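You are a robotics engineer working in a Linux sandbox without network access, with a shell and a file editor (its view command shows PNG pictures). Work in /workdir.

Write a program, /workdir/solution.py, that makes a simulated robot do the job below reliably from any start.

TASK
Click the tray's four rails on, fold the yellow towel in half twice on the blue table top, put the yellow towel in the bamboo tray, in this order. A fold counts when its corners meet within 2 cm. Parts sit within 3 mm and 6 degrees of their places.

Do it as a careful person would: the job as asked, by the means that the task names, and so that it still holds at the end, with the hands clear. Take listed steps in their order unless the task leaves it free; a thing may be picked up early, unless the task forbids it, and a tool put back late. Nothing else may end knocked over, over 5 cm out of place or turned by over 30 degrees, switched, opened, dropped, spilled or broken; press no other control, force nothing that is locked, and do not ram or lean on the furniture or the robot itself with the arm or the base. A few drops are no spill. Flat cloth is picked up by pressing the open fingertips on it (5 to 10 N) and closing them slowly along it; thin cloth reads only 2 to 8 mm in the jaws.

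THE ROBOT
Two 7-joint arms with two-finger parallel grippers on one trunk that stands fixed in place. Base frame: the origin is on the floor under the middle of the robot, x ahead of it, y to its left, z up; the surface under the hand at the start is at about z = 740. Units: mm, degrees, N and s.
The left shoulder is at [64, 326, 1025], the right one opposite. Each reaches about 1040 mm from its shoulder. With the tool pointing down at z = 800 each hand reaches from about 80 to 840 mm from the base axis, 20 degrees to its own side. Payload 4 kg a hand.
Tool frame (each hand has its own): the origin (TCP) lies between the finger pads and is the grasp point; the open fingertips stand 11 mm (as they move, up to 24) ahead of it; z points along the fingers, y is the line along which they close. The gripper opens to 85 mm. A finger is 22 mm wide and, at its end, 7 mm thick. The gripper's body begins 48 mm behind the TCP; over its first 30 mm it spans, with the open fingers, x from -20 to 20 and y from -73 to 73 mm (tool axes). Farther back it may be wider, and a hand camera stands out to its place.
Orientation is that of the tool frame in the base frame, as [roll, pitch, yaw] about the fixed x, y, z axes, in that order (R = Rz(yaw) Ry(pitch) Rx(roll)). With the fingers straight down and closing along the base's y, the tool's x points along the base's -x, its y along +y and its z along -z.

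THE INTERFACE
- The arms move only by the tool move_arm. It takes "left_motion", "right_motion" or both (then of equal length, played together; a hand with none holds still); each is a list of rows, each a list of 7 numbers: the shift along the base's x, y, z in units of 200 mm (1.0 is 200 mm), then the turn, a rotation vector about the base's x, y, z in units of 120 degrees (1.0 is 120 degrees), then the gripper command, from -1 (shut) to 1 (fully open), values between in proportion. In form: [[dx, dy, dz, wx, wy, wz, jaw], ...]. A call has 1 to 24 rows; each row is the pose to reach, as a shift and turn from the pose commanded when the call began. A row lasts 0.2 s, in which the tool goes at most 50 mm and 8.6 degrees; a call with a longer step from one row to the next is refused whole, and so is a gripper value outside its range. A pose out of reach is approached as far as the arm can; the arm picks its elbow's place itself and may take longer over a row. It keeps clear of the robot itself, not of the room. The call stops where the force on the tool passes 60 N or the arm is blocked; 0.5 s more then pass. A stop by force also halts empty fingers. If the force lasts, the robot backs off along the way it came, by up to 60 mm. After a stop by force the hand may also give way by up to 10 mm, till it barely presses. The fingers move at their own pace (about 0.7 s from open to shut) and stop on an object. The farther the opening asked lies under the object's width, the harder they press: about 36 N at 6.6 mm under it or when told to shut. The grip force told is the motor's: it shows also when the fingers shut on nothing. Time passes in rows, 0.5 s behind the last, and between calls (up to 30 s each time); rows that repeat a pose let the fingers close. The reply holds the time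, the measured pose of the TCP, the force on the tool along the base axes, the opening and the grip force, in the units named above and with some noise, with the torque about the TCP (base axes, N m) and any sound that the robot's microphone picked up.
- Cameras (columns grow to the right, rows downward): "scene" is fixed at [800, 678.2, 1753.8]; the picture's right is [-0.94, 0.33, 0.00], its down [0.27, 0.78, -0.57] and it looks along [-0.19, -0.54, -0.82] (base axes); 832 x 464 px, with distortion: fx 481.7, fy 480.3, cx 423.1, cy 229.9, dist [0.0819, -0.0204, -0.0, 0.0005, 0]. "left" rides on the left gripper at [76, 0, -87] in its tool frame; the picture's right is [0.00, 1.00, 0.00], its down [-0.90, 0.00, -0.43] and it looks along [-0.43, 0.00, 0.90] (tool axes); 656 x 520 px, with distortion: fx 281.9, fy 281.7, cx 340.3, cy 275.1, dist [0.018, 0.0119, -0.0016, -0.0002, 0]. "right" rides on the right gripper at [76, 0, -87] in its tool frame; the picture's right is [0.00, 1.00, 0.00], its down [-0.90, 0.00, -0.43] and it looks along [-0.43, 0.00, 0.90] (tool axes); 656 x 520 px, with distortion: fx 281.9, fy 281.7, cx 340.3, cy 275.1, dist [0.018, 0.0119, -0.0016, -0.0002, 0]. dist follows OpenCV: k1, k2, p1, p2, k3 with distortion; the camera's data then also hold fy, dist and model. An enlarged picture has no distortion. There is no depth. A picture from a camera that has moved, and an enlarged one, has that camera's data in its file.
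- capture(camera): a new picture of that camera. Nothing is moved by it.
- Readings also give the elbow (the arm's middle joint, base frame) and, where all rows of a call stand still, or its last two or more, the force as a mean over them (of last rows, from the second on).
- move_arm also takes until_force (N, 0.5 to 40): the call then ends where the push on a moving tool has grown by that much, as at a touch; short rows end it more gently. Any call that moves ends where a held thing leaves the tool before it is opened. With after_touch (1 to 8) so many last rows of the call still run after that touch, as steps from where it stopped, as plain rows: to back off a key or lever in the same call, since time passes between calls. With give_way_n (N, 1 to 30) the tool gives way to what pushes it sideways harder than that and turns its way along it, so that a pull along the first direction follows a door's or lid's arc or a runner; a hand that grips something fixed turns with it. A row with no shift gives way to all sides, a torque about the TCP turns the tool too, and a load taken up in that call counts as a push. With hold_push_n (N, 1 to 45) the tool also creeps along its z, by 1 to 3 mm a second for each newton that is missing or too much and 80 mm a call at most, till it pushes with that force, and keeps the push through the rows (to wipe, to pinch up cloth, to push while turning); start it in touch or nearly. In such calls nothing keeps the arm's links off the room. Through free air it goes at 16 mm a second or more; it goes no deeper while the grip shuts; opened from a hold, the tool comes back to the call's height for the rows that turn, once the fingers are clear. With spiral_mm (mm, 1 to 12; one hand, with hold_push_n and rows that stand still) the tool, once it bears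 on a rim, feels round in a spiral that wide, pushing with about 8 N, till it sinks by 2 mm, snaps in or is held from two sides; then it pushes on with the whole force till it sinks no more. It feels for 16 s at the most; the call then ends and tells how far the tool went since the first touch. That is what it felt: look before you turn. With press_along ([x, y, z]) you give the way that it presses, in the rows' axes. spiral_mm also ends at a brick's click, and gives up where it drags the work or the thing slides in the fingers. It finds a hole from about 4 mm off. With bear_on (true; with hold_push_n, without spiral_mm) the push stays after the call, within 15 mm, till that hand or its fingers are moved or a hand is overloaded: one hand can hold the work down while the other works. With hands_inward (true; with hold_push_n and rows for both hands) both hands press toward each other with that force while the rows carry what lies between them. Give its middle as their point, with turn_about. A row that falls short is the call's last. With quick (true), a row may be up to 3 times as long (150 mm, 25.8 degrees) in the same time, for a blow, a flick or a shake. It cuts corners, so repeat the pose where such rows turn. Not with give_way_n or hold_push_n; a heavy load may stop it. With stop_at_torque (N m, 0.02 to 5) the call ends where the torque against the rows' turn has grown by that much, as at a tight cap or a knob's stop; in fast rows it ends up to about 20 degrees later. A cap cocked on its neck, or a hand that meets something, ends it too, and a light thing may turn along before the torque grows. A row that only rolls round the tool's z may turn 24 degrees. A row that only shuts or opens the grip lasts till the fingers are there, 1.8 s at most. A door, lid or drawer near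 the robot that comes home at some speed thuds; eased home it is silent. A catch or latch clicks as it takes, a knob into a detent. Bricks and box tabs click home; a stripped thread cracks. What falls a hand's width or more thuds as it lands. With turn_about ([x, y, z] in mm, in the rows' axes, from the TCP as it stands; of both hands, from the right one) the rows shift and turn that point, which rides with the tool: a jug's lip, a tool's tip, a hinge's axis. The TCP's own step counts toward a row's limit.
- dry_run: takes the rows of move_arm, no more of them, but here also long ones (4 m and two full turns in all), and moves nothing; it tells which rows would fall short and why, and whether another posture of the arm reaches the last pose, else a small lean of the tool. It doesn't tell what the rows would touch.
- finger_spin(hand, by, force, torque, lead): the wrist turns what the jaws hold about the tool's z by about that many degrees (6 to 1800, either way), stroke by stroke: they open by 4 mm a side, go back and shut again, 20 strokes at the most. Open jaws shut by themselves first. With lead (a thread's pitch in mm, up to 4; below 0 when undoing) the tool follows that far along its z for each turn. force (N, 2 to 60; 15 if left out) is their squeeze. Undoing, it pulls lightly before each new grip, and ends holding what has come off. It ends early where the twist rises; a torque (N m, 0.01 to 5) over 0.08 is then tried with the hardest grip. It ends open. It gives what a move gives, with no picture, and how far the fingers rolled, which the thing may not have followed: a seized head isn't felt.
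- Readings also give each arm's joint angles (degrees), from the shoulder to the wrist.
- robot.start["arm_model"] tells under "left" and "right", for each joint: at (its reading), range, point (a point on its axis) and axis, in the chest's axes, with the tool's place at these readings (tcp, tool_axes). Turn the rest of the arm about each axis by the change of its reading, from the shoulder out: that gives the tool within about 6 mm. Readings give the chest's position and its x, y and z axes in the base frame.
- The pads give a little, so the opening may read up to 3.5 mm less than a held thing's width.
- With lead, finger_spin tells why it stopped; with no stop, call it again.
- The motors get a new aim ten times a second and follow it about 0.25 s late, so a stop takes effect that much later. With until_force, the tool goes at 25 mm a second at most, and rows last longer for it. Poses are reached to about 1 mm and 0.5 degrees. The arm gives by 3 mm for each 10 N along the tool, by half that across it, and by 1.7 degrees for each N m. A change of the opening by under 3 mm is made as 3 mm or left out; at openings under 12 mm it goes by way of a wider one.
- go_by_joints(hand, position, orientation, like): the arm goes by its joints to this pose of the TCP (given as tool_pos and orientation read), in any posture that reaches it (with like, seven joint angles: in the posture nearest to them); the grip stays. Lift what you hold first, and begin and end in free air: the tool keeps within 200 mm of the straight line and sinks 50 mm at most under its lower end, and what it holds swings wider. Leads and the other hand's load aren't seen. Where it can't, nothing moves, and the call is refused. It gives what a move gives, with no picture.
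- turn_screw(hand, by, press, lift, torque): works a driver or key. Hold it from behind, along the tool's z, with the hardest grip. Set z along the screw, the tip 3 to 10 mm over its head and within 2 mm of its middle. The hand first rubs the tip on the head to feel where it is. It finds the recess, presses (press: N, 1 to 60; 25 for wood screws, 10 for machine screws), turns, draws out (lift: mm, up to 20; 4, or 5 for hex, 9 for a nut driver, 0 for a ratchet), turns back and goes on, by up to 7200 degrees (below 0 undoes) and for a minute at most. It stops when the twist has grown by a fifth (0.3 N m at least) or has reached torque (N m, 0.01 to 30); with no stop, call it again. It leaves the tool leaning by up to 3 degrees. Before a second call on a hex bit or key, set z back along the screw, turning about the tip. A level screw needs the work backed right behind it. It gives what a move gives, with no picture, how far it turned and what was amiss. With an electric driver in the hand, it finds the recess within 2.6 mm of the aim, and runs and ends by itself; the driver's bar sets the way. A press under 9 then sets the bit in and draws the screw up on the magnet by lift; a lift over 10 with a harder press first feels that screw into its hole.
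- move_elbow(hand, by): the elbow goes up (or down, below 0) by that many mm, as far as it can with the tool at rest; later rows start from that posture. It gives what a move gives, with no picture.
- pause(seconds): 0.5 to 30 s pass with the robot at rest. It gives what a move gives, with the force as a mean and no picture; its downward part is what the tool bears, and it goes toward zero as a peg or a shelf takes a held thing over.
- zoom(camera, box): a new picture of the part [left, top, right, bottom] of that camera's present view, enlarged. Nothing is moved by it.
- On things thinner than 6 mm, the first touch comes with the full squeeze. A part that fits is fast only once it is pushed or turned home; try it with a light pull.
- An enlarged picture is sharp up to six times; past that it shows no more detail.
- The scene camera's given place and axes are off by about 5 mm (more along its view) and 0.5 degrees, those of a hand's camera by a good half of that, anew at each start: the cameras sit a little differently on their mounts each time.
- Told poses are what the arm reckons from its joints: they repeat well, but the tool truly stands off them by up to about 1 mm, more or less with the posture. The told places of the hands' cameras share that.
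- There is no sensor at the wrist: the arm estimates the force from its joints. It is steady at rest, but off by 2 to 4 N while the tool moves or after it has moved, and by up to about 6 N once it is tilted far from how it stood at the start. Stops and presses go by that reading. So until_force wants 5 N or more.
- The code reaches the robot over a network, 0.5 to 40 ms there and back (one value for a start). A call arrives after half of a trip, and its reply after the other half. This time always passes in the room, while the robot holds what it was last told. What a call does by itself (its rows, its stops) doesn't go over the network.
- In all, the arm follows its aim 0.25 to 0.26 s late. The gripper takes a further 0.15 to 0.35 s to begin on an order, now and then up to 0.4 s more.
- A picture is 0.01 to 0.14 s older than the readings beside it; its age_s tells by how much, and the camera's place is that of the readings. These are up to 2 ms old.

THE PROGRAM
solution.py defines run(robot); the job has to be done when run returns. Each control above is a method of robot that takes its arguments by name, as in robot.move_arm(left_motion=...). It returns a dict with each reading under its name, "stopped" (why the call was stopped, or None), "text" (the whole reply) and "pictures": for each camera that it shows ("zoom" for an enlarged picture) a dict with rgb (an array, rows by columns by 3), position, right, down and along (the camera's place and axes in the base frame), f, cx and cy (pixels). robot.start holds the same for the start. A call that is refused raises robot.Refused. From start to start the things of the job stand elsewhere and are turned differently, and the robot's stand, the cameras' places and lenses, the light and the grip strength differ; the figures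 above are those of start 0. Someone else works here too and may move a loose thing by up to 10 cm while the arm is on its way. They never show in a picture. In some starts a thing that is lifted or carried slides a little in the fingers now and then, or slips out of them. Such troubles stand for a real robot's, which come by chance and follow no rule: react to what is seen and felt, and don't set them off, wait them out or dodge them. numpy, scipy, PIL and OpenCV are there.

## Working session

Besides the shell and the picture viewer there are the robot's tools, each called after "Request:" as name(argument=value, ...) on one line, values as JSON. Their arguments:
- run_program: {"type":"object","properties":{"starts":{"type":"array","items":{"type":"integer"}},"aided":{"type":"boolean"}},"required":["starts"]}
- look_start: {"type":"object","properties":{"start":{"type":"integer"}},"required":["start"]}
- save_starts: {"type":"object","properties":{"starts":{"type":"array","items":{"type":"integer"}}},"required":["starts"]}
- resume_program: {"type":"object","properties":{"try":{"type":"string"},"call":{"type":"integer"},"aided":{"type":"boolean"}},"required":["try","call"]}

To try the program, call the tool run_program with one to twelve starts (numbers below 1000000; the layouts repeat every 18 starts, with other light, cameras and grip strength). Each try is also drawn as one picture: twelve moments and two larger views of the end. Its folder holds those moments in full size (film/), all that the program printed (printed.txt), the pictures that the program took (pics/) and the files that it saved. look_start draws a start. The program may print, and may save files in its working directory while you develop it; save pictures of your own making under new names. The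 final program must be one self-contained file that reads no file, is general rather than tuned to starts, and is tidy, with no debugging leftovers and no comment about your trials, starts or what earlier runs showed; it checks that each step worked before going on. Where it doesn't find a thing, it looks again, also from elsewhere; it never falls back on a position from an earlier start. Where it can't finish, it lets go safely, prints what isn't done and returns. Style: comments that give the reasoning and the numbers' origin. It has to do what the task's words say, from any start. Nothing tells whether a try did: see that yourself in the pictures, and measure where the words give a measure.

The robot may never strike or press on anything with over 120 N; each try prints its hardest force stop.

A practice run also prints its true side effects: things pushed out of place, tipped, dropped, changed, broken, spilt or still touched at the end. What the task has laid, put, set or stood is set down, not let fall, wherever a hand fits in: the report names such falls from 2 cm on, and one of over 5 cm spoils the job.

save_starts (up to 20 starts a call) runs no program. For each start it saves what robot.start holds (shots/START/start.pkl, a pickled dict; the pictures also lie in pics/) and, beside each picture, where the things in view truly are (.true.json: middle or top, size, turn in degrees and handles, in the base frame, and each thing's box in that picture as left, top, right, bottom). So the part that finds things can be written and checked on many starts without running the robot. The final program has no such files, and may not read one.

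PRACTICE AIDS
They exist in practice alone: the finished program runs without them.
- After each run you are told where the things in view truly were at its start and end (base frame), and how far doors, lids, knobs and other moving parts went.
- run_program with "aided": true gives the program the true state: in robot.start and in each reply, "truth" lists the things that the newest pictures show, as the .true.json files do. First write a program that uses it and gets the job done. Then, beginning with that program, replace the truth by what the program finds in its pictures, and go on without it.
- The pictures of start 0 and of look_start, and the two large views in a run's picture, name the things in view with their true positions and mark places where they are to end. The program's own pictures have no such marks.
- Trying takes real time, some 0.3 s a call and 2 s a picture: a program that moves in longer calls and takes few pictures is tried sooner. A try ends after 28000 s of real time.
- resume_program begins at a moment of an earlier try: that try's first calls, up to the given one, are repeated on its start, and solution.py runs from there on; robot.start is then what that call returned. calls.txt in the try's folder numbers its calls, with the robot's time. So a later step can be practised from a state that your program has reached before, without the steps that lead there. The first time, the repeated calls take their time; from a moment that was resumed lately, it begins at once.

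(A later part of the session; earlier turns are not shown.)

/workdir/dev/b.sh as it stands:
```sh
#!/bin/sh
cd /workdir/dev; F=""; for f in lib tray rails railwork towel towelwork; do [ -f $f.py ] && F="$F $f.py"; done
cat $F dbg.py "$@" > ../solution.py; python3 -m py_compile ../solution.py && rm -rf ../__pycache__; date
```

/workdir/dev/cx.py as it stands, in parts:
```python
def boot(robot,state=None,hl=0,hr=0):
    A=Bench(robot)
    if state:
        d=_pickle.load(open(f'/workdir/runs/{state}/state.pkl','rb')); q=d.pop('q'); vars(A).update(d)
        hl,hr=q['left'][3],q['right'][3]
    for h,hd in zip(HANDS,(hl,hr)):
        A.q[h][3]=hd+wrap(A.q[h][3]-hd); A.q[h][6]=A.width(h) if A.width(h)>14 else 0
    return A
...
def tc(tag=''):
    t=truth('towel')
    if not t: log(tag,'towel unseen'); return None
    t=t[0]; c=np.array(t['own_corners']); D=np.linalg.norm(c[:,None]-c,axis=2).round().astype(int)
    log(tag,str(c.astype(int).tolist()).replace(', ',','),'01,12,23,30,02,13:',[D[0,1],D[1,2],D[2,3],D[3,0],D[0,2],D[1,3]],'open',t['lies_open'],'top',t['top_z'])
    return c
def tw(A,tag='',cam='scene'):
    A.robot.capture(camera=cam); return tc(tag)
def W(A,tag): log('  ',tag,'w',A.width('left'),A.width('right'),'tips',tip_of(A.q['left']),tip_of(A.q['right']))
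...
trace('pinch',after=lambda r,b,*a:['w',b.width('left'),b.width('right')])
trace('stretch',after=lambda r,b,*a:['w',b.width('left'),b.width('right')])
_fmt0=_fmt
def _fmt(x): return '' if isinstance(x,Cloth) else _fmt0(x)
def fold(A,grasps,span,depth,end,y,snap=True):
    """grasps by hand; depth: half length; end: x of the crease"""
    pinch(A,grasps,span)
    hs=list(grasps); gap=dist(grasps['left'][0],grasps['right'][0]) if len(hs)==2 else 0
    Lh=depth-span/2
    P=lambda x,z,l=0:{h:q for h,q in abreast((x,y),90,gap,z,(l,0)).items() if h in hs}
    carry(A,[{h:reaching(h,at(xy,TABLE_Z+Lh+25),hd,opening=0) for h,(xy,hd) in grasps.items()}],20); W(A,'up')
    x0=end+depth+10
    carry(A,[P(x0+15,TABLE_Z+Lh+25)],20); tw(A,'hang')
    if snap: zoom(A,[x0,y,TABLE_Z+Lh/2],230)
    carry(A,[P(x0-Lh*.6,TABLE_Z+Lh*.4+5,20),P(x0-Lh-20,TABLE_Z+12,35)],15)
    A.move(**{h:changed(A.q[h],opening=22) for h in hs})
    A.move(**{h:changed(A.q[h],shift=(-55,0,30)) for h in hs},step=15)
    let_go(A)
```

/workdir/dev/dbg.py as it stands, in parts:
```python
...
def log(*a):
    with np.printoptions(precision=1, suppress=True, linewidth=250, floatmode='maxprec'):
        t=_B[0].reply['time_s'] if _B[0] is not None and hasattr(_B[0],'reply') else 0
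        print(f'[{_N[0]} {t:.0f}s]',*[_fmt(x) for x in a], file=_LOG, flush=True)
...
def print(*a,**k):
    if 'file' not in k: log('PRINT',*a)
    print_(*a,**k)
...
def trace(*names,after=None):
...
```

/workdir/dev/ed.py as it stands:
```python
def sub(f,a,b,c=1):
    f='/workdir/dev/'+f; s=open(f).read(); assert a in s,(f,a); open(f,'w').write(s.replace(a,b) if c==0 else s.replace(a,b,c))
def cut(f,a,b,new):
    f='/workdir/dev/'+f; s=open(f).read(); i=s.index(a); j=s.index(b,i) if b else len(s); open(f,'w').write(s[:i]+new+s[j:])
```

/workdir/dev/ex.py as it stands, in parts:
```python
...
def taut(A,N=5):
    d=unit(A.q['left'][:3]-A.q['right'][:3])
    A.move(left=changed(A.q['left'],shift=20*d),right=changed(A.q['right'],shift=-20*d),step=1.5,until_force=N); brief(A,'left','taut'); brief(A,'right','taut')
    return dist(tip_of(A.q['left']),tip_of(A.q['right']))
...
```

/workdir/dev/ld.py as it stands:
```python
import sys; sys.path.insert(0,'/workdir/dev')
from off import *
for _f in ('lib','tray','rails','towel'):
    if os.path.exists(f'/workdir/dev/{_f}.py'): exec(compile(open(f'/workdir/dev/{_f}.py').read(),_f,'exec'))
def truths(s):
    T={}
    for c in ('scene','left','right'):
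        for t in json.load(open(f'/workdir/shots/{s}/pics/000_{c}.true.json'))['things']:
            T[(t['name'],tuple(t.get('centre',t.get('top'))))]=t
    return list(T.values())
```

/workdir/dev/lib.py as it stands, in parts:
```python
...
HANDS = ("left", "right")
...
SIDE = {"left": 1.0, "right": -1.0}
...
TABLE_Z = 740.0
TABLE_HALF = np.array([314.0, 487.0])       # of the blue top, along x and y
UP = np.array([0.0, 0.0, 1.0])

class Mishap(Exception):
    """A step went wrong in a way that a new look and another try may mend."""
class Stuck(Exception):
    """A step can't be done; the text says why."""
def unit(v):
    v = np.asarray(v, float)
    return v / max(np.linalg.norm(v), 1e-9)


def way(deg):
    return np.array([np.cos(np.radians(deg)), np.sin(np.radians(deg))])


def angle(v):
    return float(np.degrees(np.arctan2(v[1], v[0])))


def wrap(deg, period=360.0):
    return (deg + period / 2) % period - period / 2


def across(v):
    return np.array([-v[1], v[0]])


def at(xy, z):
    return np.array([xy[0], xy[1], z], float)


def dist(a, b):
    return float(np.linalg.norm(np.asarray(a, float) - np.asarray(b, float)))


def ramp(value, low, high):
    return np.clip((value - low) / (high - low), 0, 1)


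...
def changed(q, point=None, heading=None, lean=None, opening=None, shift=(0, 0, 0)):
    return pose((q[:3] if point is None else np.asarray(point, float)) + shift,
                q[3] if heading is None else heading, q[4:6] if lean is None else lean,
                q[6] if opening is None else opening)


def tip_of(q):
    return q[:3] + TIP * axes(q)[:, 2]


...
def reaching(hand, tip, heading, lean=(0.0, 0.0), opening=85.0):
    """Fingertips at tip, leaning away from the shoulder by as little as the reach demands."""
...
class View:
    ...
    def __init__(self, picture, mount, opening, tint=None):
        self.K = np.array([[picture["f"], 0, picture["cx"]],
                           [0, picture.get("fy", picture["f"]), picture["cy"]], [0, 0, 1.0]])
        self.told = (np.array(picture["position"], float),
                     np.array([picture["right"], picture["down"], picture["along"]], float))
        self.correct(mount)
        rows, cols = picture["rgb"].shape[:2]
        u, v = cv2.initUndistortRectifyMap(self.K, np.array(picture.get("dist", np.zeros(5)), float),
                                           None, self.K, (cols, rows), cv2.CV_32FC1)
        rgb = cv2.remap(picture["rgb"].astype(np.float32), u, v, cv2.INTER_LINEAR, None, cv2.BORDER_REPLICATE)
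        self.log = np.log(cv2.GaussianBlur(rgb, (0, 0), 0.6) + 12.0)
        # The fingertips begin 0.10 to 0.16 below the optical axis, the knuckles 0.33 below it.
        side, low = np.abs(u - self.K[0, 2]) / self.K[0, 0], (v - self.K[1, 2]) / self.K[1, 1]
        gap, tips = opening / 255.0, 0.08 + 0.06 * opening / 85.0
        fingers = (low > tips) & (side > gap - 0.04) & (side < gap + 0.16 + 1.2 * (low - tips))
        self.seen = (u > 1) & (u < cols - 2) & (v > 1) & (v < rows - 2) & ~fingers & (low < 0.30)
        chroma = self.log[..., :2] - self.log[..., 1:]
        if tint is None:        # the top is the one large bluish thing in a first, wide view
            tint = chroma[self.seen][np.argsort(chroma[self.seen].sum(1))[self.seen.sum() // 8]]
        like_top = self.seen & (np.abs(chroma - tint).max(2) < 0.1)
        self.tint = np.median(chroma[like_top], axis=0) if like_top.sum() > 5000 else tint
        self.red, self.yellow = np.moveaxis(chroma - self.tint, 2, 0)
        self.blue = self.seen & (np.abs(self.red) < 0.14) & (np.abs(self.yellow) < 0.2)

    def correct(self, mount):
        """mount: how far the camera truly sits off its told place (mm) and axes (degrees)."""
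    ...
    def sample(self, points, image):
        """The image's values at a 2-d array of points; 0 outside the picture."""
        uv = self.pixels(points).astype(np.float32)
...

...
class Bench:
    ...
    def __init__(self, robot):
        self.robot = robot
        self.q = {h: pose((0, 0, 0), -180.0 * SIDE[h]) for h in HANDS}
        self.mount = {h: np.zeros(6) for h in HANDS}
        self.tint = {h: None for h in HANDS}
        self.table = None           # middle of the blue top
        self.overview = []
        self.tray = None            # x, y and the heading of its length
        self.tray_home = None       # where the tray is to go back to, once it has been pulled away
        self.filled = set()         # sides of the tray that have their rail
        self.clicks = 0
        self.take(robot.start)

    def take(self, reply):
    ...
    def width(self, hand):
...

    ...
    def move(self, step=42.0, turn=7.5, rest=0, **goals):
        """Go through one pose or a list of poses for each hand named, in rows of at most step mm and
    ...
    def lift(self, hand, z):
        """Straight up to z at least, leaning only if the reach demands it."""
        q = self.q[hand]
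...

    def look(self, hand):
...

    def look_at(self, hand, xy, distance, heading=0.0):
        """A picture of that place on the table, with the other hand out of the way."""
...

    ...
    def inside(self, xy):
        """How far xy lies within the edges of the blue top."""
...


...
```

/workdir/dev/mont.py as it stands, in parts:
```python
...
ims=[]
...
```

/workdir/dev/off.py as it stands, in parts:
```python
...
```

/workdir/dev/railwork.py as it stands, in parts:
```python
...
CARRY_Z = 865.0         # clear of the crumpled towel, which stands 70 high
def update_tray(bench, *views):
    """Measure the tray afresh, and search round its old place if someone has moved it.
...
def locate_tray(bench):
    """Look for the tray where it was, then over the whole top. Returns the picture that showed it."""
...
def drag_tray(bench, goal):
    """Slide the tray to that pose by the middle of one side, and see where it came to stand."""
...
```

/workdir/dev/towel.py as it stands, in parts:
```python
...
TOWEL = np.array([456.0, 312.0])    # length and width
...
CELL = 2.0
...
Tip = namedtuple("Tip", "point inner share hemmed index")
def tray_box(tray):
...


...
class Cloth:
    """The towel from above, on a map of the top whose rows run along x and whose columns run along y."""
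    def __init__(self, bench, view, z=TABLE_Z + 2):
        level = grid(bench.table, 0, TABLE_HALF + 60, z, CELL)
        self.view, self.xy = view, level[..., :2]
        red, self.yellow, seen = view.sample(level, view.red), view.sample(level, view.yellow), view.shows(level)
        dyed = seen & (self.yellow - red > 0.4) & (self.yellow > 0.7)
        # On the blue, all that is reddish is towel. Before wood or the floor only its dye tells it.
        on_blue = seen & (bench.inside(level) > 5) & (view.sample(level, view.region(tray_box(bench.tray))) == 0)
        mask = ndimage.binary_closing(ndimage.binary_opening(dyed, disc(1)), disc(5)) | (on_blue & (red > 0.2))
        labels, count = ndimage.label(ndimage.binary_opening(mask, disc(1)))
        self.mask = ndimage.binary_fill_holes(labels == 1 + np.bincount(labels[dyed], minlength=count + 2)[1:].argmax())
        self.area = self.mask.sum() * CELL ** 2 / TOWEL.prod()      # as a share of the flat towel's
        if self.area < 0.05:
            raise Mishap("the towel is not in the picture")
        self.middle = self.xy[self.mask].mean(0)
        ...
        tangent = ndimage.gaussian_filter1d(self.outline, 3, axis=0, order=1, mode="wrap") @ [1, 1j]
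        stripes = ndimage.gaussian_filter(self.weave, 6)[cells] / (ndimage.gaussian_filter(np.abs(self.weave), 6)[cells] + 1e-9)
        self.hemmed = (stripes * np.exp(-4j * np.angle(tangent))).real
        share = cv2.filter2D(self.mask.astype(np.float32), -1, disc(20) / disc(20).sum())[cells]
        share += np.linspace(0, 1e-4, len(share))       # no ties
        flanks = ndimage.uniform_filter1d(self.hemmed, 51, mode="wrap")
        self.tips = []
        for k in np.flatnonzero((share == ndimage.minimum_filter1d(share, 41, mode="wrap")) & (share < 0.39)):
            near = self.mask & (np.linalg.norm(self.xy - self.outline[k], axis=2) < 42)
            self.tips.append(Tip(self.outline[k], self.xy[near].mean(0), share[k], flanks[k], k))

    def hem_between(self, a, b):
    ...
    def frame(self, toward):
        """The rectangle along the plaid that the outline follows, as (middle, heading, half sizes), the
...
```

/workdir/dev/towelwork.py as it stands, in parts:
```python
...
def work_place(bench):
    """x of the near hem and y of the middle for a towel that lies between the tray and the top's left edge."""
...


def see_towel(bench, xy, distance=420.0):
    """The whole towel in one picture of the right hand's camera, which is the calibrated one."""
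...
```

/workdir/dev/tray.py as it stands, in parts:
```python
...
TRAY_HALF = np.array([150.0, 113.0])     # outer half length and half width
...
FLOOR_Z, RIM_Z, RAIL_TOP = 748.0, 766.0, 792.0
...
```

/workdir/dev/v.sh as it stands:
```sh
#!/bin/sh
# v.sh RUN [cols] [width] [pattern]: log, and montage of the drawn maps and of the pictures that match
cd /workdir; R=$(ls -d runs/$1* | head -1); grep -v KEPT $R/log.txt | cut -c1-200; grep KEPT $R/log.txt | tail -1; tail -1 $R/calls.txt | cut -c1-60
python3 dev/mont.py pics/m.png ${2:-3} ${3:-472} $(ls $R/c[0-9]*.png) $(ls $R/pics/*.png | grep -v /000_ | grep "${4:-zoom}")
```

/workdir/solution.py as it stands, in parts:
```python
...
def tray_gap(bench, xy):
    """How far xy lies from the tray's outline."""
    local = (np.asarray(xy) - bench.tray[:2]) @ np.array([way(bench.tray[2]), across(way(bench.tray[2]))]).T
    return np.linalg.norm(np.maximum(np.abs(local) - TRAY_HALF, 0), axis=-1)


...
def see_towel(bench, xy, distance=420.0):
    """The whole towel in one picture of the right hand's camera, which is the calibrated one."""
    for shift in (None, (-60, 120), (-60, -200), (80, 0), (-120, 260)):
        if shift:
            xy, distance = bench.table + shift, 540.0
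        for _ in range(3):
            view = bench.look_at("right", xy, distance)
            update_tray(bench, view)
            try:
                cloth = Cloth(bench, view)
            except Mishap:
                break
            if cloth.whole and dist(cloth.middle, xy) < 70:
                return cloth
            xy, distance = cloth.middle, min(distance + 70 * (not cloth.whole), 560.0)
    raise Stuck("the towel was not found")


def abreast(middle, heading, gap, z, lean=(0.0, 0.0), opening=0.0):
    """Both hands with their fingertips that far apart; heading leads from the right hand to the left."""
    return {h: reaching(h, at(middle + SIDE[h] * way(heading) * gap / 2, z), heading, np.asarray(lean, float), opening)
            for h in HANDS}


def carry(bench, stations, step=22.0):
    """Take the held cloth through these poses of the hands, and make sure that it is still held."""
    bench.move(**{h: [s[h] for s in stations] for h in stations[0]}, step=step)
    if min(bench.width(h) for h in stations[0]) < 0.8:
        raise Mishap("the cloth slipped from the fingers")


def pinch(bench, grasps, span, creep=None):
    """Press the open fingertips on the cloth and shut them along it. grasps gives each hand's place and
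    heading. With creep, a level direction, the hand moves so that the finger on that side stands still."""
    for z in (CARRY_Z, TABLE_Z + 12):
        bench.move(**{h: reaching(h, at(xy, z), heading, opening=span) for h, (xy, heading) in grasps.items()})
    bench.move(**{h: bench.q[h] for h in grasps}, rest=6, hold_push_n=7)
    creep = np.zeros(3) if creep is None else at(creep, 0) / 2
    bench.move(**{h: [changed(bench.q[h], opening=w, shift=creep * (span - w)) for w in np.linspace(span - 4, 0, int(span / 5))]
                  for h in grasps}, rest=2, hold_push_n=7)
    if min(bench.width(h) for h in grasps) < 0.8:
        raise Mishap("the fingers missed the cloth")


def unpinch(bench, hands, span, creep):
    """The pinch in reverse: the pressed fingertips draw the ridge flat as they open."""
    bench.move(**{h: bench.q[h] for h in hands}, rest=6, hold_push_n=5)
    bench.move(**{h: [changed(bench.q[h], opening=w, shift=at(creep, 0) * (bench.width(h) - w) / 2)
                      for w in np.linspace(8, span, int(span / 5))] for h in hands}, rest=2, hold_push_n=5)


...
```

View /workdir/pics/m.png

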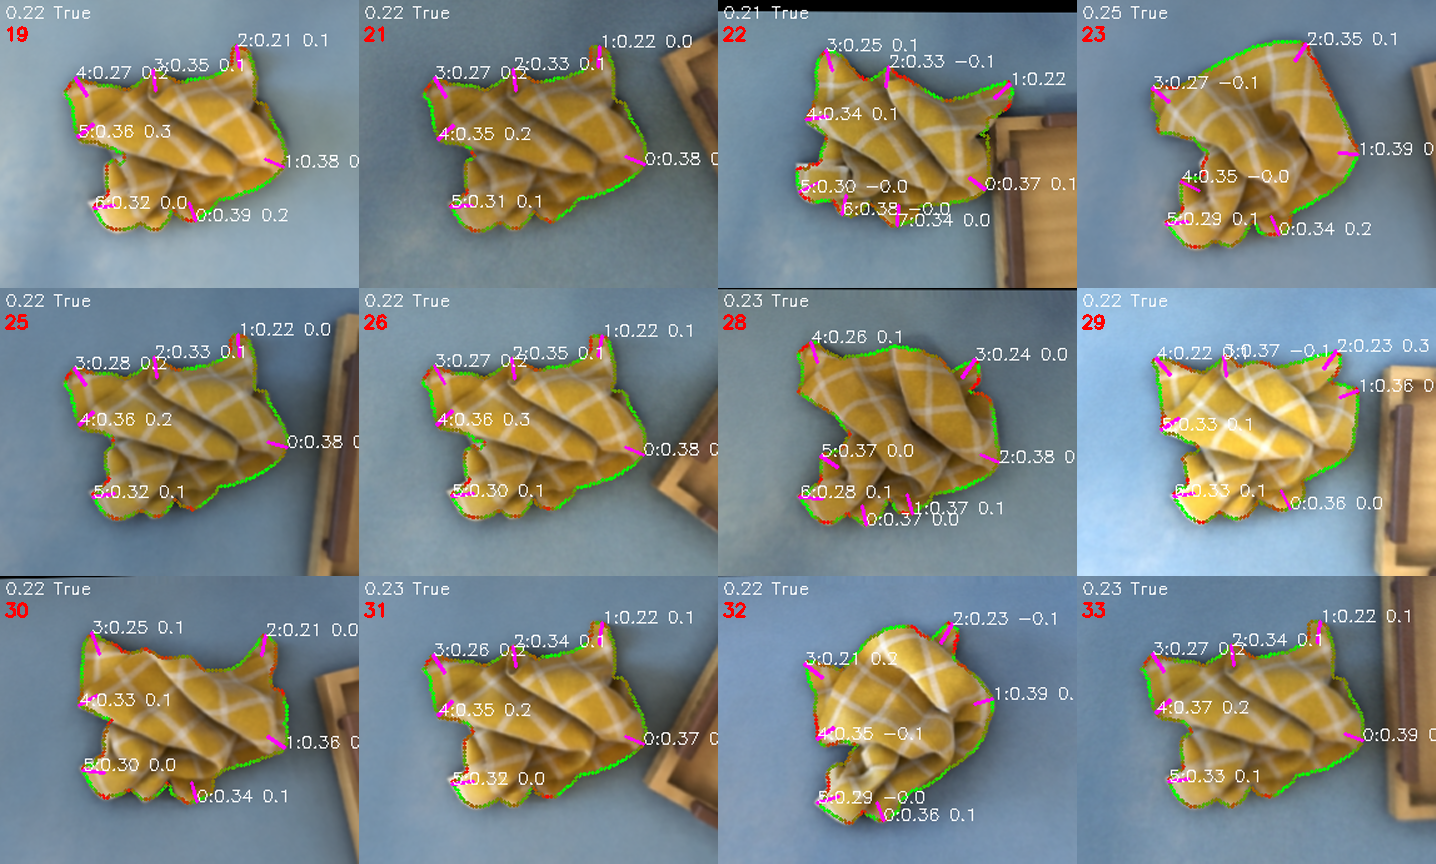

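```bash
cd /workdir/dev; cat > x4.py <<'E'
def sweep(A,strokes,force=7,step=10):
    hs=list(strokes)
    hd={h:(angle(strokes['left'][0]-strokes['right'][0])+angle(strokes['left'][-1]-strokes['right'][-1]))/2 if len(hs)==2 else 0 for h in hs}
    for z in (CARRY_Z,TABLE_Z+8):
        A.move(**{h:reaching(h,at(strokes[h][0],z),hd[h],opening=0) for h in hs})
    A.move(**{h:A.q[h] for h in hs},rest=6,hold_push_n=force); W(A,'pressed')
    A.move(**{h:[reaching(h,at(p,tip_of(A.q[h])[2]),hd[h],opening=0) for p in strokes[h][1:]] for h in hs},step=step,hold_push_n=force); W(A,'dragged')
    log('F',np.array(A.reply['left_ft_force']),np.array(A.reply['right_ft_force']))
    A.move(**{h:changed(A.q[h],shift=(0,0,120)) for h in hs})
def run(robot):
  try:
    A=boot(robot,'029_start19')
    C=see_towel(A,[570,10]); c=tc()[:,:2]
    def on(C,p,d=16):
        near=C.mask&(np.linalg.norm(C.xy-p,axis=2)<40); return p+d*unit(C.xy[near].mean(0)-p)
    l,r=on(C,c[3]),on(C,c[2]); Y=work_place(A)[1]; log(l,r,Y)
    sweep(A,dict(left=[l,r+430*unit(l-r),np.array([730,Y+218])],right=[r,r,np.array([730,Y-218])]))
    C=see_towel(A,[600,Y]); c=tc()[:,:2]
    l,r=on(C,c[3]),on(C,c[0])
    sweep(A,dict(left=[l,l],right=[r,l-[290,0]]))
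    C=see_towel(A,[600,Y]); c=tc()[:,:2]
    l,r=on(C,c[0]),on(C,c[1])
    sweep(A,dict(left=[l,l],right=[r,l-[0,436]]))
    C=see_towel(A,[600,Y]); c=tc()[:,:2]
  except Exception: log('FAILED',_tb.format_exc())
E
./b.sh cx.py x4.py
```

```text
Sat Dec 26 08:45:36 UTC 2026
```

Request:
resume_program(try="029_start19", call=145, aided=true)

```text
start 19: the program ran to its end; ended at 297 s after 28 calls; force stops 0; side effects: none; picture: runs/040_start19/film.png
truly, at the start (base frame, mm): bamboo tray middle [570.0, -423.0, 758.0], turned -16.0 degrees; long tray rail middle [526.0, 433.0, 747.0], turned -75.0 degrees; long tray rail middle [464.0, 143.0, 747.0], turned 92.0 degrees; short tray rail middle [420.0, 289.0, 747.0], turned 59.0 degrees; short tray rail middle [595.0, 272.0, 747.0], turned 4.0 degrees; yellow towel middle [569.0, 9.0, 760.0], its own corners [[508.0, 109.0, 741.0], [505.0, -34.0, 741.0], [683.0, -53.0, 741.0], [629.0, 137.0, 741.0]], 22% lying open; blue table top top [620.0, -15.0, 740.0], turned 90.0 degrees; bamboo tray top [570.0, -423.0, 748.0], turned 164.0 degrees
truly, at the end (base frame, mm): bamboo tray middle [571.0, -422.0, 758.0], turned -17.0 degrees; long tray rail middle [470.0, -392.0, 779.0], turned 163.0 degrees; long tray rail middle [673.0, -452.0, 779.0], turned 163.0 degrees; short tray rail middle [530.0, -559.0, 779.0], turned -17.0 degrees; short tray rail middle [612.0, -285.0, 779.0], turned -17.0 degrees; yellow towel middle [550.0, 23.0, 743.0], its own corners [[420.0, 267.0, 741.0], [428.0, -167.0, 741.0], [678.0, -181.0, 741.0], [730.0, 222.0, 742.0]], 88% lying open; blue table top top [620.0, -15.0, 740.0], turned 90.0 degrees; bamboo tray top [571.0, -422.0, 748.0],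 turned 163.0 degrees; cutlery divider middle [425.0, 560.0, 795.0], turned -90.0 degrees; cutlery divider middle [461.0, 560.0, 795.0], turned -90.0 degrees; drain bung middle [363.0, 560.0, 751.0], turned -90.0 degrees; divider packing middle [443.0, 560.0, 752.0], turned -90.0 degrees; cutlery holder middle [558.0, 560.0, 784.0], turned -90.0 degrees; glass prong middle [447.0, 645.0, 801.0], turned -90.0 degrees; glass prong middle [491.0, 645.0, 801.0], turned -90.0 degrees; glass prong middle [535.0, 645.0, 801.0], turned -90.0 degrees
```

```bash
cd /workdir; dev/v.sh 040 4 400
```

```text
[2 238s]   truth [[508,109,741],[505,-34,741],[683,-53,741],[629,137,741]] 01,12,23,30,02,13: (143 179 198 124 238 211) open 0.22 top 809.0
[2 238s] < see_towel  area 0.22
[2 238s]  [[508,109,741],[505,-34,741],[683,-53,741],[629,137,741]] 01,12,23,30,02,13: (143 179 198 124 238 211) open 0.22 top 809.0
[2 238s] [623.6 121.9] [667.4 -56.4] 80.0
[5 245s]    pressed w 0.00 0.00 tips [624.1 122.  742. ] [668.  -55.9 742. ]
[8 255s]    dragged w 0.00 0.00 tips [730.  297.6 740.6] [ 730.4 -137.2  742. ]
[8 255s] F [-0.7 -3.2  8.9] [-1.2  4.4  8.4]
[11 261s]   truth [[436,171,741],[518,-37,741],[737,-148,741],[734,275,741]] 01,12,23,30,02,13: (224 246 423 316 439 379) open 0.58 top 774.0
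[11 261s] < see_towel  area 0.58
[11 261s]  [[436,171,741],[518,-37,741],[737,-148,741],[734,275,741]] 01,12,23,30,02,13: (224 246 423 316 439 379) open 0.58 top 774.0
[14 267s]    pressed w 0.00 0.00 tips [723.4 264.  740.9] [452.8 167.7 741. ]
[15 269s]    dragged w 0.00 0.00 tips [723.6 263.9 740.9] [433.3 263.3 740.9]
[15 269s] F [-1.7  0.   7.1] [-0.1 -2.5  7. ]
[18 275s]   truth [[417,263,741],[518,-37,741],[726,-141,741],[733,278,742]] 01,12,23,30,02,13: (317 233 419 316 509 381) open 0.66 top 780.0
[18 275s] < see_towel  area 0.67
[18 275s]  [[417,263,741],[518,-37,741],[726,-141,741],[733,278,742]] 01,12,23,30,02,13: (317 233 419 316 509 381) open 0.66 top 780.0
[21 282s]    pressed w 0.00 0.00 tips [432.  256.7 741.1] [526.3 -22.8 742.2]
[22 286s]    dragged w 0.00 0.00 tips [432.1 255.4 741. ] [ 432.1 -179.6  741.1]
[22 286s] F [-0.4 -1.   6.1] [0.4 0.4 4.3]
[26 291s]   reset left
[28 297s]   truth [[420,267,741],[428,-167,741],[678,-181,741],[730,222,742]] 01,12,23,30,02,13: (434 250 406 313 517 492) open 0.88 top 769.0
[28 297s] < see_towel  area 0.88
[28 297s]  [[420,267,741],[428,-167,741],[678,-181,741],[730,222,742]] 01,12,23,30,02,13: (434 250 406 313 517 492) open 0.88 top 769.0
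173 296.6 s capture
```

View /workdir/pics/m.png

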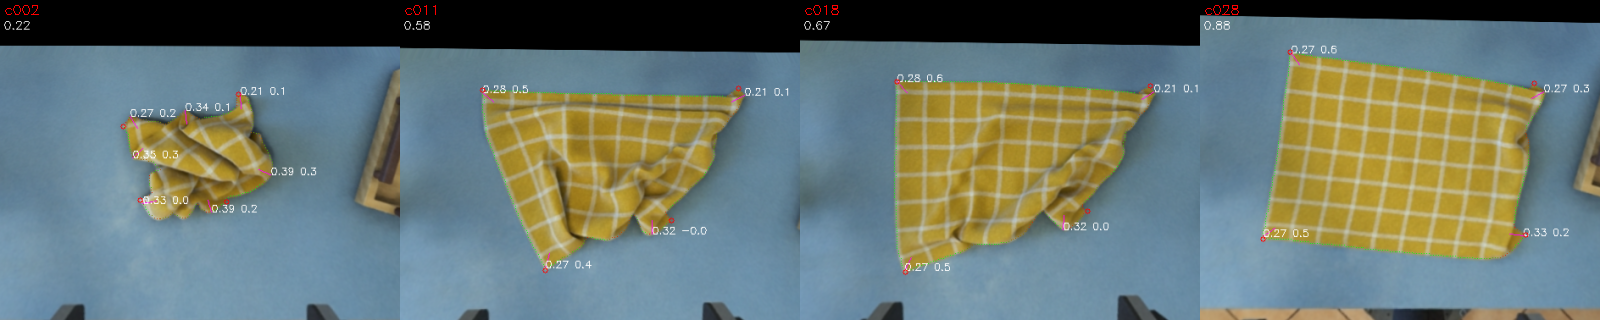

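```bash
cd /workdir/dev; cat > t5.py <<'E'
from ld import *
for s in range(18):
    T=truths(s)
    tb=[t for t in T if 'blue' in t['name']][0]['top']; tr=[t for t in T if t['name']=='bamboo tray' and 'top' in t][0]; tw=[t for t in T if 'towel' in t['name']][0]
    tray=np.array([*tr['top'][:2],tr['yaw']+90]); b=tray_box(tray)
    others=[(t['name'],t.get('centre',t.get('top'))) for t in T if not any(k in t['name'] for k in('blue','tray','towel')) and t.get('centre',t.get('top'))[1]<tb[1]]
    print(s,'table',tb[:2],'tray',tray,'ymax %.0f'%b[:,1].max(),'left edge',tb[1]+480,'towel',tw['centre'][:2],others)
E
python3 t5.py; sed -n 1,3p ../runs/040_start19/joints.txt; python3 - <<'E'
import pickle
d=pickle.load(open('/workdir/shots/0/start.pkl','rb')); print(d.keys())
E
```

```text
0 table [670.0, 35.0] tray [ 610. -247.   43.] ymax -62 left edge 515.0 towel [619.0, 59.0] []
1 table [621.0, -15.0] tray [ 571. -422.  254.] ymax -247 left edge 465.0 towel [569.0, 9.0] []
1 move_arm 238 [400, 398, 1018] [-42, 10, -35, 103, 6, 69, 4] [108, 381, 1440] [546, 8, 1070] [43, 42, 25, 41, -17, 99, -27] [273, -138, 1333]
3 move_arm 242 [623, 122, 890] [20, 47, 1, 64, 0, 69, -116] [349, 228, 1313] [667, -54, 889] [26, 57, 6, 42, -5, 80, 75] [381, -178, 1251]
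4 move_arm 243 [623, 122, 771] [20, 55, 0, 70, 0, 54, -117] [387, 216, 1264] [667, -57, 772] [26, 64, 5, 51, -5, 66, 75] [402, -169, 1210]
dict_keys(['stopped', 'text', 'time_s', 'left_tool_pos', 'left_orientation', 'left_ft_force', 'left_wrist_torque', 'left_grip_width', 'left_finger_force', 'left_joint angles', 'left_elbow', 'right_tool_pos', 'right_orientation', 'right_ft_force', 'right_wrist_torque', 'right_grip_width', 'right_finger_force', 'right_joint angles', 'right_elbow', 'chest position', 'chest axes', 'pictures', 'arm_model'])Traceback (most recent call last):
  File "/workdir/dev/t5.py", line 4, in <module>
    tb=[t for t in T if 'blue' in t['name']][0]['top']; tr=[t for t in T if t['name']=='bamboo tray' and 'top' in t][0]; tw=[t for t in T if 'towel' in t['name']][0]
       ~~~~~~~~~~~~~~~~~~~~~~~~~~~~~~~~~~~~~^^^
IndexError: list index out of range
```

View /workdir/runs/040_start19/pics/173_right.png

```text
The path /workdir/runs/040_start19/pics/173_right.png does not exist. Please provide a valid path.
```

```bash
cd /workdir/dev; cat > t5.py <<'E'
from ld import *
for s in range(18):
    T=truths(s)
    tb=([t['top'] for t in T if 'blue' in t['name']]+[[0,0]])[0]; tr=[t for t in T if t['name']=='bamboo tray' and 'centre' in t][0]; tw=[t for t in T if 'towel' in t['name']][0]
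    tray=np.array([*tr['centre'][:2],tr['yaw']+(90 if tr['size'][0]<tr['size'][1] else 0)]); b=tray_box(tray)
    others=[(t['name'],t.get('centre',t.get('top'))) for t in T if not any(k in t['name'] for k in('blue','tray','towel')) and t.get('centre',t.get('top'))[1]<tb[1]]
    print(s,'table',tb[:2],'tray',tray,'ymax %.0f'%b[:,1].max(),'left edge',tb[1]+480,'towel',tw['centre'][:2],others)
E
python3 t5.py; ls ../runs/040_start19/pics
```

```text
0 table [670.0, 35.0] tray [ 610. -247.  223.] ymax -62 left edge 515.0 towel [619.0, 59.0] []
1 table [621.0, -15.0] tray [ 571. -422.   74.] ymax -247 left edge 465.0 towel [569.0, 9.0] []
2 table [0, 0] tray [ 657. -403.   59.] ymax -216 left edge 480 towel [657.0, -98.0] []
3 table [621.0, -115.0] tray [ 583. -395.   26.] ymax -228 left edge 365.0 towel [569.0, -91.0] []
4 table [0, 0] tray [ 512. -312.   93.] ymax -156 left edge 480 towel [583.0, -52.0] []
5 table [571.0, -65.0] tray [ 506. -350.  193.] ymax -206 left edge 415.0 towel [532.0, -32.0] []
6 table [620.0, -15.0] tray [ 626. -293.   62.] ymax -108 left edge 465.0 towel [569.0, 9.0] []
7 table [670.0, -65.0] tray [ 660. -311.  173.] ymax -181 left edge 415.0 towel [619.0, -41.0] []
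8 table [621.0, -115.0] tray [ 572. -396.  -36.] ymax -216 left edge 365.0 towel [569.0, -91.0] []
9 table [571.0, -65.0] tray [ 503. -351.  100.] ymax -184 left edge 415.0 towel [519.0, -41.0] []
10 table [0, 0] tray [ 428. -419.  202.] ymax -258 left edge 480 towel [517.0, 4.0] []
11 table [571.0, -165.0] tray [ 520. -415.   88.] ymax -261 left edge 315.0 towel [561.0, -128.0] []
12 table [621.0, -115.0] tray [ 557. -399.  193.] ymax -255 left edge 365.0 towel [626.0, -103.0] []
13 table [571.0, -65.0] tray [ 532. -330.  -29.] ymax -158 left edge 415.0 towel [519.0, -41.0] []
14 table [671.0, 35.0] tray [ 529. -338.  108.] ymax -160 left edge 515.0 towel [669.0, 73.0] []
15 table [521.0, -15.0] tray [ 524. -246.  182.] ymax -128 left edge 465.0 towel [469.0, 9.0] []
16 table [721.0, -15.0] tray [ 559. -289.  -80.] ymax -122 left edge 465.0 towel [729.0, -12.0] []
17 table [571.0, -65.0] tray [ 598. -316.  182.] ymax -198 left edge 415.0 towel [519.0, -41.0] []
177_right.json
177_right.png
188_right.json
188_right.png
196_right.json
196_right.png
204_right.json
204_right.png
207_right.json
207_right.png
```

```bash
cd /workdir/dev; cp towelwork.py old/towelwork1.py; cat > towelwork.py <<'E'


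# ---------------------------------------------------------------- handling cloth

def tray_gap(bench, xy):
    """How far xy lies from the tray's outline."""
    local = (np.asarray(xy) - bench.tray[:2]) @ np.array([way(bench.tray[2]), across(way(bench.tray[2]))]).T
    return np.linalg.norm(np.maximum(np.abs(local) - TRAY_HALF, 0), axis=-1)


def near_x(bench):
    """How near to the robot cloth may lie."""
    return max(bench.table[0] - TABLE_HALF[0] + 25, 390.0)


def free_y(bench, width, wanted):
    """The y nearest to wanted at which cloth of that width lies clear of the tray and of the top's left edge."""
    return min(max(wanted, tray_box(bench.tray)[:, 1].max() + width / 2 + 40),
               bench.table[1] + TABLE_HALF[1] - width / 2 - 40)


def see_towel(bench, distance=420.0):
    """The whole towel in one picture of the right hand's camera, which is the calibrated one."""
    xy = bench.table if bench.towel is None else bench.towel
    for shift in (None, (-60, 120), (-60, -200), (80, 0), (-120, 260)):
        if shift:
            xy, distance = bench.table + shift, 540.0
        for _ in range(3):
            view = bench.look_at("right", xy, distance)
            update_tray(bench, view)
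            try:
                cloth = Cloth(bench, view)
            except Mishap:
                break
            bench.towel = cloth.middle
            if cloth.whole and dist(cloth.middle, xy) < 100:
                return cloth
            xy, distance = cloth.middle, min(distance + 70 * (not cloth.whole), 560.0)
    raise Stuck("the towel was not found")


def abreast(middle, heading, gap, z, lean=(0.0, 0.0), opening=0.0):
    """Both hands with their fingertips that far apart; heading leads from the right hand to the left."""
    return {h: reaching(h, at(middle + SIDE[h] * way(heading) * gap / 2, z), heading, np.asarray(lean, float), opening)
            for h in HANDS}


def press_down(bench, cloth, poses):
    """Set the fingertips on the cloth with 7 N, after a last look that it still lies as it did."""
    bench.move(**{h: reaching(h, at(tip_of(q), CARRY_Z), q[3], opening=q[6]) for h, q in poses.items()})
    if cloth.has_moved(bench.look(max(poses))):
        raise Mishap("the towel has been moved")
    bench.move(**poses)
    bench.move(**{h: bench.q[h] for h in poses}, rest=6, hold_push_n=7, press_along=DOWN)


def carry(bench, stations, step=22.0):
    """Take the held cloth through these poses of the hands, and make sure that it is still held."""
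    bench.move(**{h: [s[h] for s in stations] for h in stations[0]}, step=step)
    if min(bench.width(h) for h in stations[0]) < 0.8:
        raise Mishap("the cloth slipped from the fingers")


def swing_round(start, end, gap):
    """Stations from one (middle, heading, z) to another that keep the cloth between the hands taut."""
    return [abreast(*(np.add(a, np.subtract(b, a) * t) for a, b in zip(start[:2], end[:2])), gap, start[2] + t * (end[2] - start[2]))
            for t in np.linspace(0, 1, 2 + int(abs(end[1] - start[1]) / 15))]


def pinch(bench, cloth, middle, heading, gap, span, creep=(0.0, 0.0)):
    """Press the open fingertips on the cloth and shut them along it. With creep, a level direction,
    the hands move so that the finger on that side stands still."""
    press_down(bench, cloth, abreast(middle, heading, gap, TABLE_Z + 12, opening=span))
    bench.move(**{h: [changed(bench.q[h], opening=w, shift=at(creep, 0) * (span - w) / 2)
                      for w in np.linspace(span - 4, 0, int(span / 5))] for h in HANDS}, rest=2, hold_push_n=7)
    if min(bench.width(h) for h in HANDS) < 0.8:
        unpinch(bench, span, creep)
        raise Mishap("the fingers missed the cloth")


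def unpinch(bench, span, creep=(0.0, 0.0)):
    """The pinch in reverse: the pressed fingertips draw the ridge flat as they open."""
    bench.move(**{h: bench.q[h] for h in HANDS}, rest=6, hold_push_n=5)
    bench.move(**{h: [changed(bench.q[h], opening=w, shift=at(creep, 0) * (bench.width(h) - w) / 2)
                      for w in np.linspace(8, span, int(span / 5))] for h in HANDS}, rest=2, hold_push_n=5)


def let_go(bench):
    low = [h for h in HANDS if bench.q[h][2] < CARRY_Z or bench.q[h][6] < 30]
    if low:
        bench.move(**{h: changed(bench.q[h], opening=max(bench.q[h][6], 50)) for h in low})
        for hand in low:
            bench.lift(hand, CARRY_Z + 40)


# ---------------------------------------------------------------- spreading the towel

def handle(bench, cloth, corner):
    """Where to press on the cloth to draw out that corner (signs of x and y), and how surely it is one."""
    sure = {t.index: float(ramp(-t.share, -0.40, -0.27)) for t in cloth.tips}
    out = (cloth.outline - cloth.middle) * corner
    merit = out.sum(1) / 280 + [sure.get(k, 0) for k in range(len(out))]
    merit[(out.min(1) < 0) | (tray_gap(bench, cloth.outline) < 40) | (bench.inside(cloth.outline) < 10)] = -1
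    k = merit.argmax()
    if merit[k] < 0:
        return None, 0.0
    return cloth.outline[k] + 16 * unit(cloth.inner(k) - cloth.outline[k]), max(sure.get(k, 0), 0.2)


def draw_out(bench, cloth, size):
    """Each hand presses on a corner and slides it to where the flat towel has it. A pinch that near
    to a corner would curl it for good; a fingertip just slips off once the cloth is taut."""
    half = np.asarray(size) / 2
    centre = np.array([near_x(bench) + half[0], free_y(bench, size[1], 80)])
    picks = {}
    for hand in HANDS:
        options = []
        for corner in ((1, SIDE[hand]), (-1, SIDE[hand])):
            start, sure = handle(bench, cloth, corner)
            goal = centre + corner * (half - 12)
            if sure:
                options.append((sure ** 2 * min(dist(start, goal), 120), start, goal, np.array(corner)))
        if options:
            picks[hand] = max(options, key=lambda o: o[0])
    if not picks:
        raise Mishap("no corner of the towel can be reached")
    if len(picks) == 2 and dist(picks["left"][1], picks["right"][1]) < 130:
        del picks[min(picks, key=lambda h: picks[h][0])]
    # No corner is pushed into the heap: first the hands part from where they are, then they go sideways.
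    shift = np.zeros(2)
    for _, start, goal, corner in picks.values():
        shift = np.where((start - goal - shift) * corner > 0, start - goal, shift)
    heading = angle(picks["left"][1] - picks["right"][1]) - 90 if len(picks) == 2 else 0.0
    press_down(bench, cloth, {h: reaching(h, at(p[1], TABLE_Z + 8), heading, opening=0) for h, p in picks.items()})
    bench.move(**{h: [reaching(h, at(p[2] + s, tip_of(bench.q[h])[2]), heading, opening=0) for s in (shift, shift * [1, 0])]
                  for h, p in picks.items()}, step=12, hold_push_n=7, press_along=DOWN)
    bench.move(**{h: reaching(h, at(tip_of(bench.q[h]), CARRY_Z), heading, opening=0) for h in picks})
    bench.move(**{h: changed(bench.q[h], opening=85) for h in picks})
    bench.towel = centre + shift * [1, 0]


def first_crease(cloth):
    """Middle and heading of the line that halves the towel's length, if the towel lies flat enough."""
    middle, heading, half, kept = cloth.frame(0)
    if half[0] > half[1]:
        middle, heading, half, kept = cloth.frame(heading + 90)
    if abs(2 * half[0] - TOWEL[1]) > 12 or min(kept[0], kept[2]) < 0.6 or 2 * half[1] < 400 or max(kept[1], kept[3]) < 0.8:
        return None
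    return middle + np.sign(kept[1] - kept[3]) * way(heading + 90) * (half[1] - TOWEL[0] / 2), heading


# ---------------------------------------------------------------- folding

def fold(bench, cloth, middle, heading, size, span):
    """Pinch up the crease near both its ends, so that the halves hang down together, and lay them
    down with the crease toward the robot. size: the crease's length and the cloth's extent across it."""
    gap, hang, depth = size[0] - 50, (size[1] - span) / 2, size[1] / 2
    pinch(bench, cloth, middle, heading, gap, span)
    x, y = 510 + depth, free_y(bench, size[0], 135)
    top = TABLE_Z + hang + 25
    carry(bench, swing_round((middle, heading, top), ((x + 15, y), 90, top), gap), 20)
    # The fingers tip over with the ridge that they hold, and draw back off it.
    carry(bench, [abreast((x - 0.6 * hang, y), 90, gap, TABLE_Z + 0.4 * hang + 5, (20, 0)),
                  abreast((x - hang - 20, y), 90, gap, TABLE_Z + 12, (35, 0))], 15)
    bench.move(**{h: changed(bench.q[h], opening=22) for h in HANDS})
    bench.move(**{h: changed(bench.q[h], shift=(-55, 0, 30)) for h in HANDS}, step=15)
    bench.towel = np.array([x - depth / 2 - 15, y])
    let_go(bench)


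def stow(bench, cloth):
    """Carry the twice folded towel into the tray, which stands crosswise within reach of both hands."""
    middle, heading, half, _ = cloth.frame(0)
    span, gap, lap = 85.0, 2 * half[1] - 52, 26.0
    free = 2 * half[0] - span - lap
    ahead = way(heading)
    pinch(bench, cloth, middle + ahead * (lap + span / 2 - half[0]), heading + 90, gap, span, ahead)
    held = middle + ahead * (half[0] - free)
    turn = 90 + wrap(bench.tray[2] - 90, 180)
    inward = way(turn - 90)
    goal = bench.tray[:2] + inward * (half[0] - free)
    carry(bench, [abreast(held + 0.6 * free * ahead, heading + 90, gap, TABLE_Z + free + 10)]
          + swing_round((held + free * ahead, heading + 90, 900), (goal + inward * free, turn, 900), gap), 15)
    carry(bench, [abreast(goal + inward * s, turn, gap, FLOOR_Z + z) for s, z in ((free, free + 15), (-8, lap + 8), (5, 10), (0, 9))], 15)
    unpinch(bench, span, inward)
    bench.towel = bench.tray[:2]
    let_go(bench)
E
python3 - <<'E'
exec(open('ed.py').read())
sub('lib.py','UP = np.array([0.0, 0.0, 1.0])','UP, DOWN = np.array([0.0, 0.0, 1.0]), [0.0, 0.0, -1.0]')
sub('lib.py',"        self.clicks = 0\n","        self.clicks = 0\n        self.towel = None           # where to look for the towel first\n")
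sub('towel.py',"""            near = self.mask & (np.linalg.norm(self.xy - self.outline[k], axis=2) < 42)
            self.tips.append(Tip(self.outline[k], self.xy[near].mean(0), share[k], flanks[k], k))
""","""            self.tips.append(Tip(self.outline[k], self.inner(k), share[k], flanks[k], k))

    def inner(self, k):
        \"\"\"A point well on the cloth behind point k of the outline.\"\"\"
        return self.xy[self.mask & (np.linalg.norm(self.xy - self.outline[k], axis=2) < 42)].mean(0)

    def has_moved(self, view):
        \"\"\"Whether that picture shows blue top well within the outline, or dye well outside it.\"\"\"
        level = np.dstack([self.xy, np.full(self.mask.shape, TABLE_Z + 2)])
        depth = CELL * (ndimage.distance_transform_edt(self.mask) - ndimage.distance_transform_edt(~self.mask))
        blue, dyed = view.sample(level, view.blue) > 0.9, view.sample(level, view.dyed) > 0.9
        margin = 6 if self.area > 0.24 and self.flat else 60
        return (blue & (depth > 6)).sum() + (dyed & (depth < -margin)).sum() > 150
""")
sub('towel.py',"        dyed = seen & (self.yellow - red > 0.4) & (self.yellow > 0.7)\n","        dyed = view.sample(level, view.dyed) > 0.5\n")
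sub('lib.py',"(np.abs(self.yellow) < 0.2)\n","(np.abs(self.yellow) < 0.2)\n        self.dyed = self.seen & (self.yellow - self.red > 0.4) & (self.yellow > 0.7)\n")
sub('towel.py',"""        margin = 6 if self.area > 0.24 and self.flat else 60
        return (blue & (depth > 6)).sum() + (dyed & (depth < -margin)).sum() > 150""","""        # What stands up from the top seems to lie farther out, the more so the lower the camera is.
        margin = 10 if self.frame(0)[3].min() > 0.8 else 70
        return (blue & (depth > margin / 3 + 3)).sum() + (dyed & (depth < -margin)).sum() > 150""")
cut('cx.py','def fold(',None,'')
sub('cx.py',"trace('stretch',after=lambda r,b,*a:['w',b.width('left'),b.width('right')])\n","""trace('carry',after=lambda r,b,*a:['w',b.width('left'),b.width('right')])
trace('handle',after=lambda r,b,c,k:[k])
trace('first_crease',after=lambda r,c:[c.frame(0)])
trace('draw_out','fold','stow')
""")
E
cat > x5.py <<'E'
def towel_stage(A):
    for i in range(8):
        C=see_towel(A)
        cr=first_crease(C)
        if cr: break
        try: draw_out(A,C,TOWEL[::-1])
        except Mishap as m: log('MISHAP',m); let_go(A)
    else: return log('NOT SPREAD')
    fold(A,C,cr[0],cr[1],TOWEL[::-1],50)
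    C=see_towel(A,360); m,hd,half,kept=C.frame(0); log('FOLD1',m,hd,half,kept)
    fold(A,C,m,hd,2*half,85)
    C=see_towel(A,300); log('FOLD2',C.frame(0))
    locate_tray(A)
    if A.tray_home is None: A.tray_home=A.tray.copy()
    drag_tray(A,np.array([max(near_x(A)+100,480),-190,A.tray[2]+wrap(90-A.tray[2],180)]))
    C=see_towel(A,300)
    stow(A,C)
    C=see_towel(A,300); log('STOWED',C.frame(0),A.tray)
    drag_tray(A,A.tray_home); tc('END')
E
cat > m2.py <<'E'
def run(robot):
  try:
    A=boot(robot,'029_start19'); A.towel=np.array([570,10.])
    towel_stage(A)
  except Exception: log('FAILED',_tb.format_exc())
E
./b.sh cx.py x5.py m2.py
```

```text
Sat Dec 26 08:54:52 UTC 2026
```

Request:
resume_program(try="029_start19", call=145, aided=true)

```text
start 19: the program ran to its end; ended at 357 s after 63 calls; force stops 0; side effects: none; picture: runs/041_start19/film.png
truly, at the start (base frame, mm): bamboo tray middle [570.0, -423.0, 758.0], turned -16.0 degrees; long tray rail middle [526.0, 433.0, 747.0], turned -75.0 degrees; long tray rail middle [464.0, 143.0, 747.0], turned 92.0 degrees; short tray rail middle [420.0, 289.0, 747.0], turned 59.0 degrees; short tray rail middle [595.0, 272.0, 747.0], turned 4.0 degrees; yellow towel middle [569.0, 9.0, 760.0], its own corners [[508.0, 109.0, 741.0], [505.0, -34.0, 741.0], [683.0, -53.0, 741.0], [629.0, 137.0, 741.0]], 22% lying open; blue table top top [620.0, -15.0, 740.0], turned 90.0 degrees; bamboo tray top [570.0, -423.0, 748.0], turned 164.0 degrees
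truly, at the end (base frame, mm): bamboo tray middle [571.0, -422.0, 758.0], turned -17.0 degrees; long tray rail middle [470.0, -392.0, 779.0], turned 163.0 degrees; long tray rail middle [673.0, -452.0, 779.0], turned 163.0 degrees; short tray rail middle [530.0, -559.0, 779.0], turned -17.0 degrees; short tray rail middle [612.0, -285.0, 779.0], turned -17.0 degrees; yellow towel middle [616.0, 137.0, 742.0], its own corners [[724.0, -26.0, 741.0], [727.0, -15.0, 747.0], [726.0, 298.0, 741.0], [717.0, 291.0, 741.0]], 51% lying open; blue table top top [620.0, -15.0, 740.0], turned 90.0 degrees; bamboo tray top [571.0, -422.0, 748.0], turned 163.0 degrees; cutlery divider middle [461.0, 560.0, 795.0], turned -90.0 degrees; cutlery divider middle [425.0, 560.0, 795.0], turned -90.0 degrees; divider packing middle [443.0, 560.0, 752.0], turned -90.0 degrees; cutlery holder middle [558.0, 560.0, 784.0], turned -90.0 degrees; drain bung middle [363.0, 560.0, 751.0], turned -90.0 degrees
```

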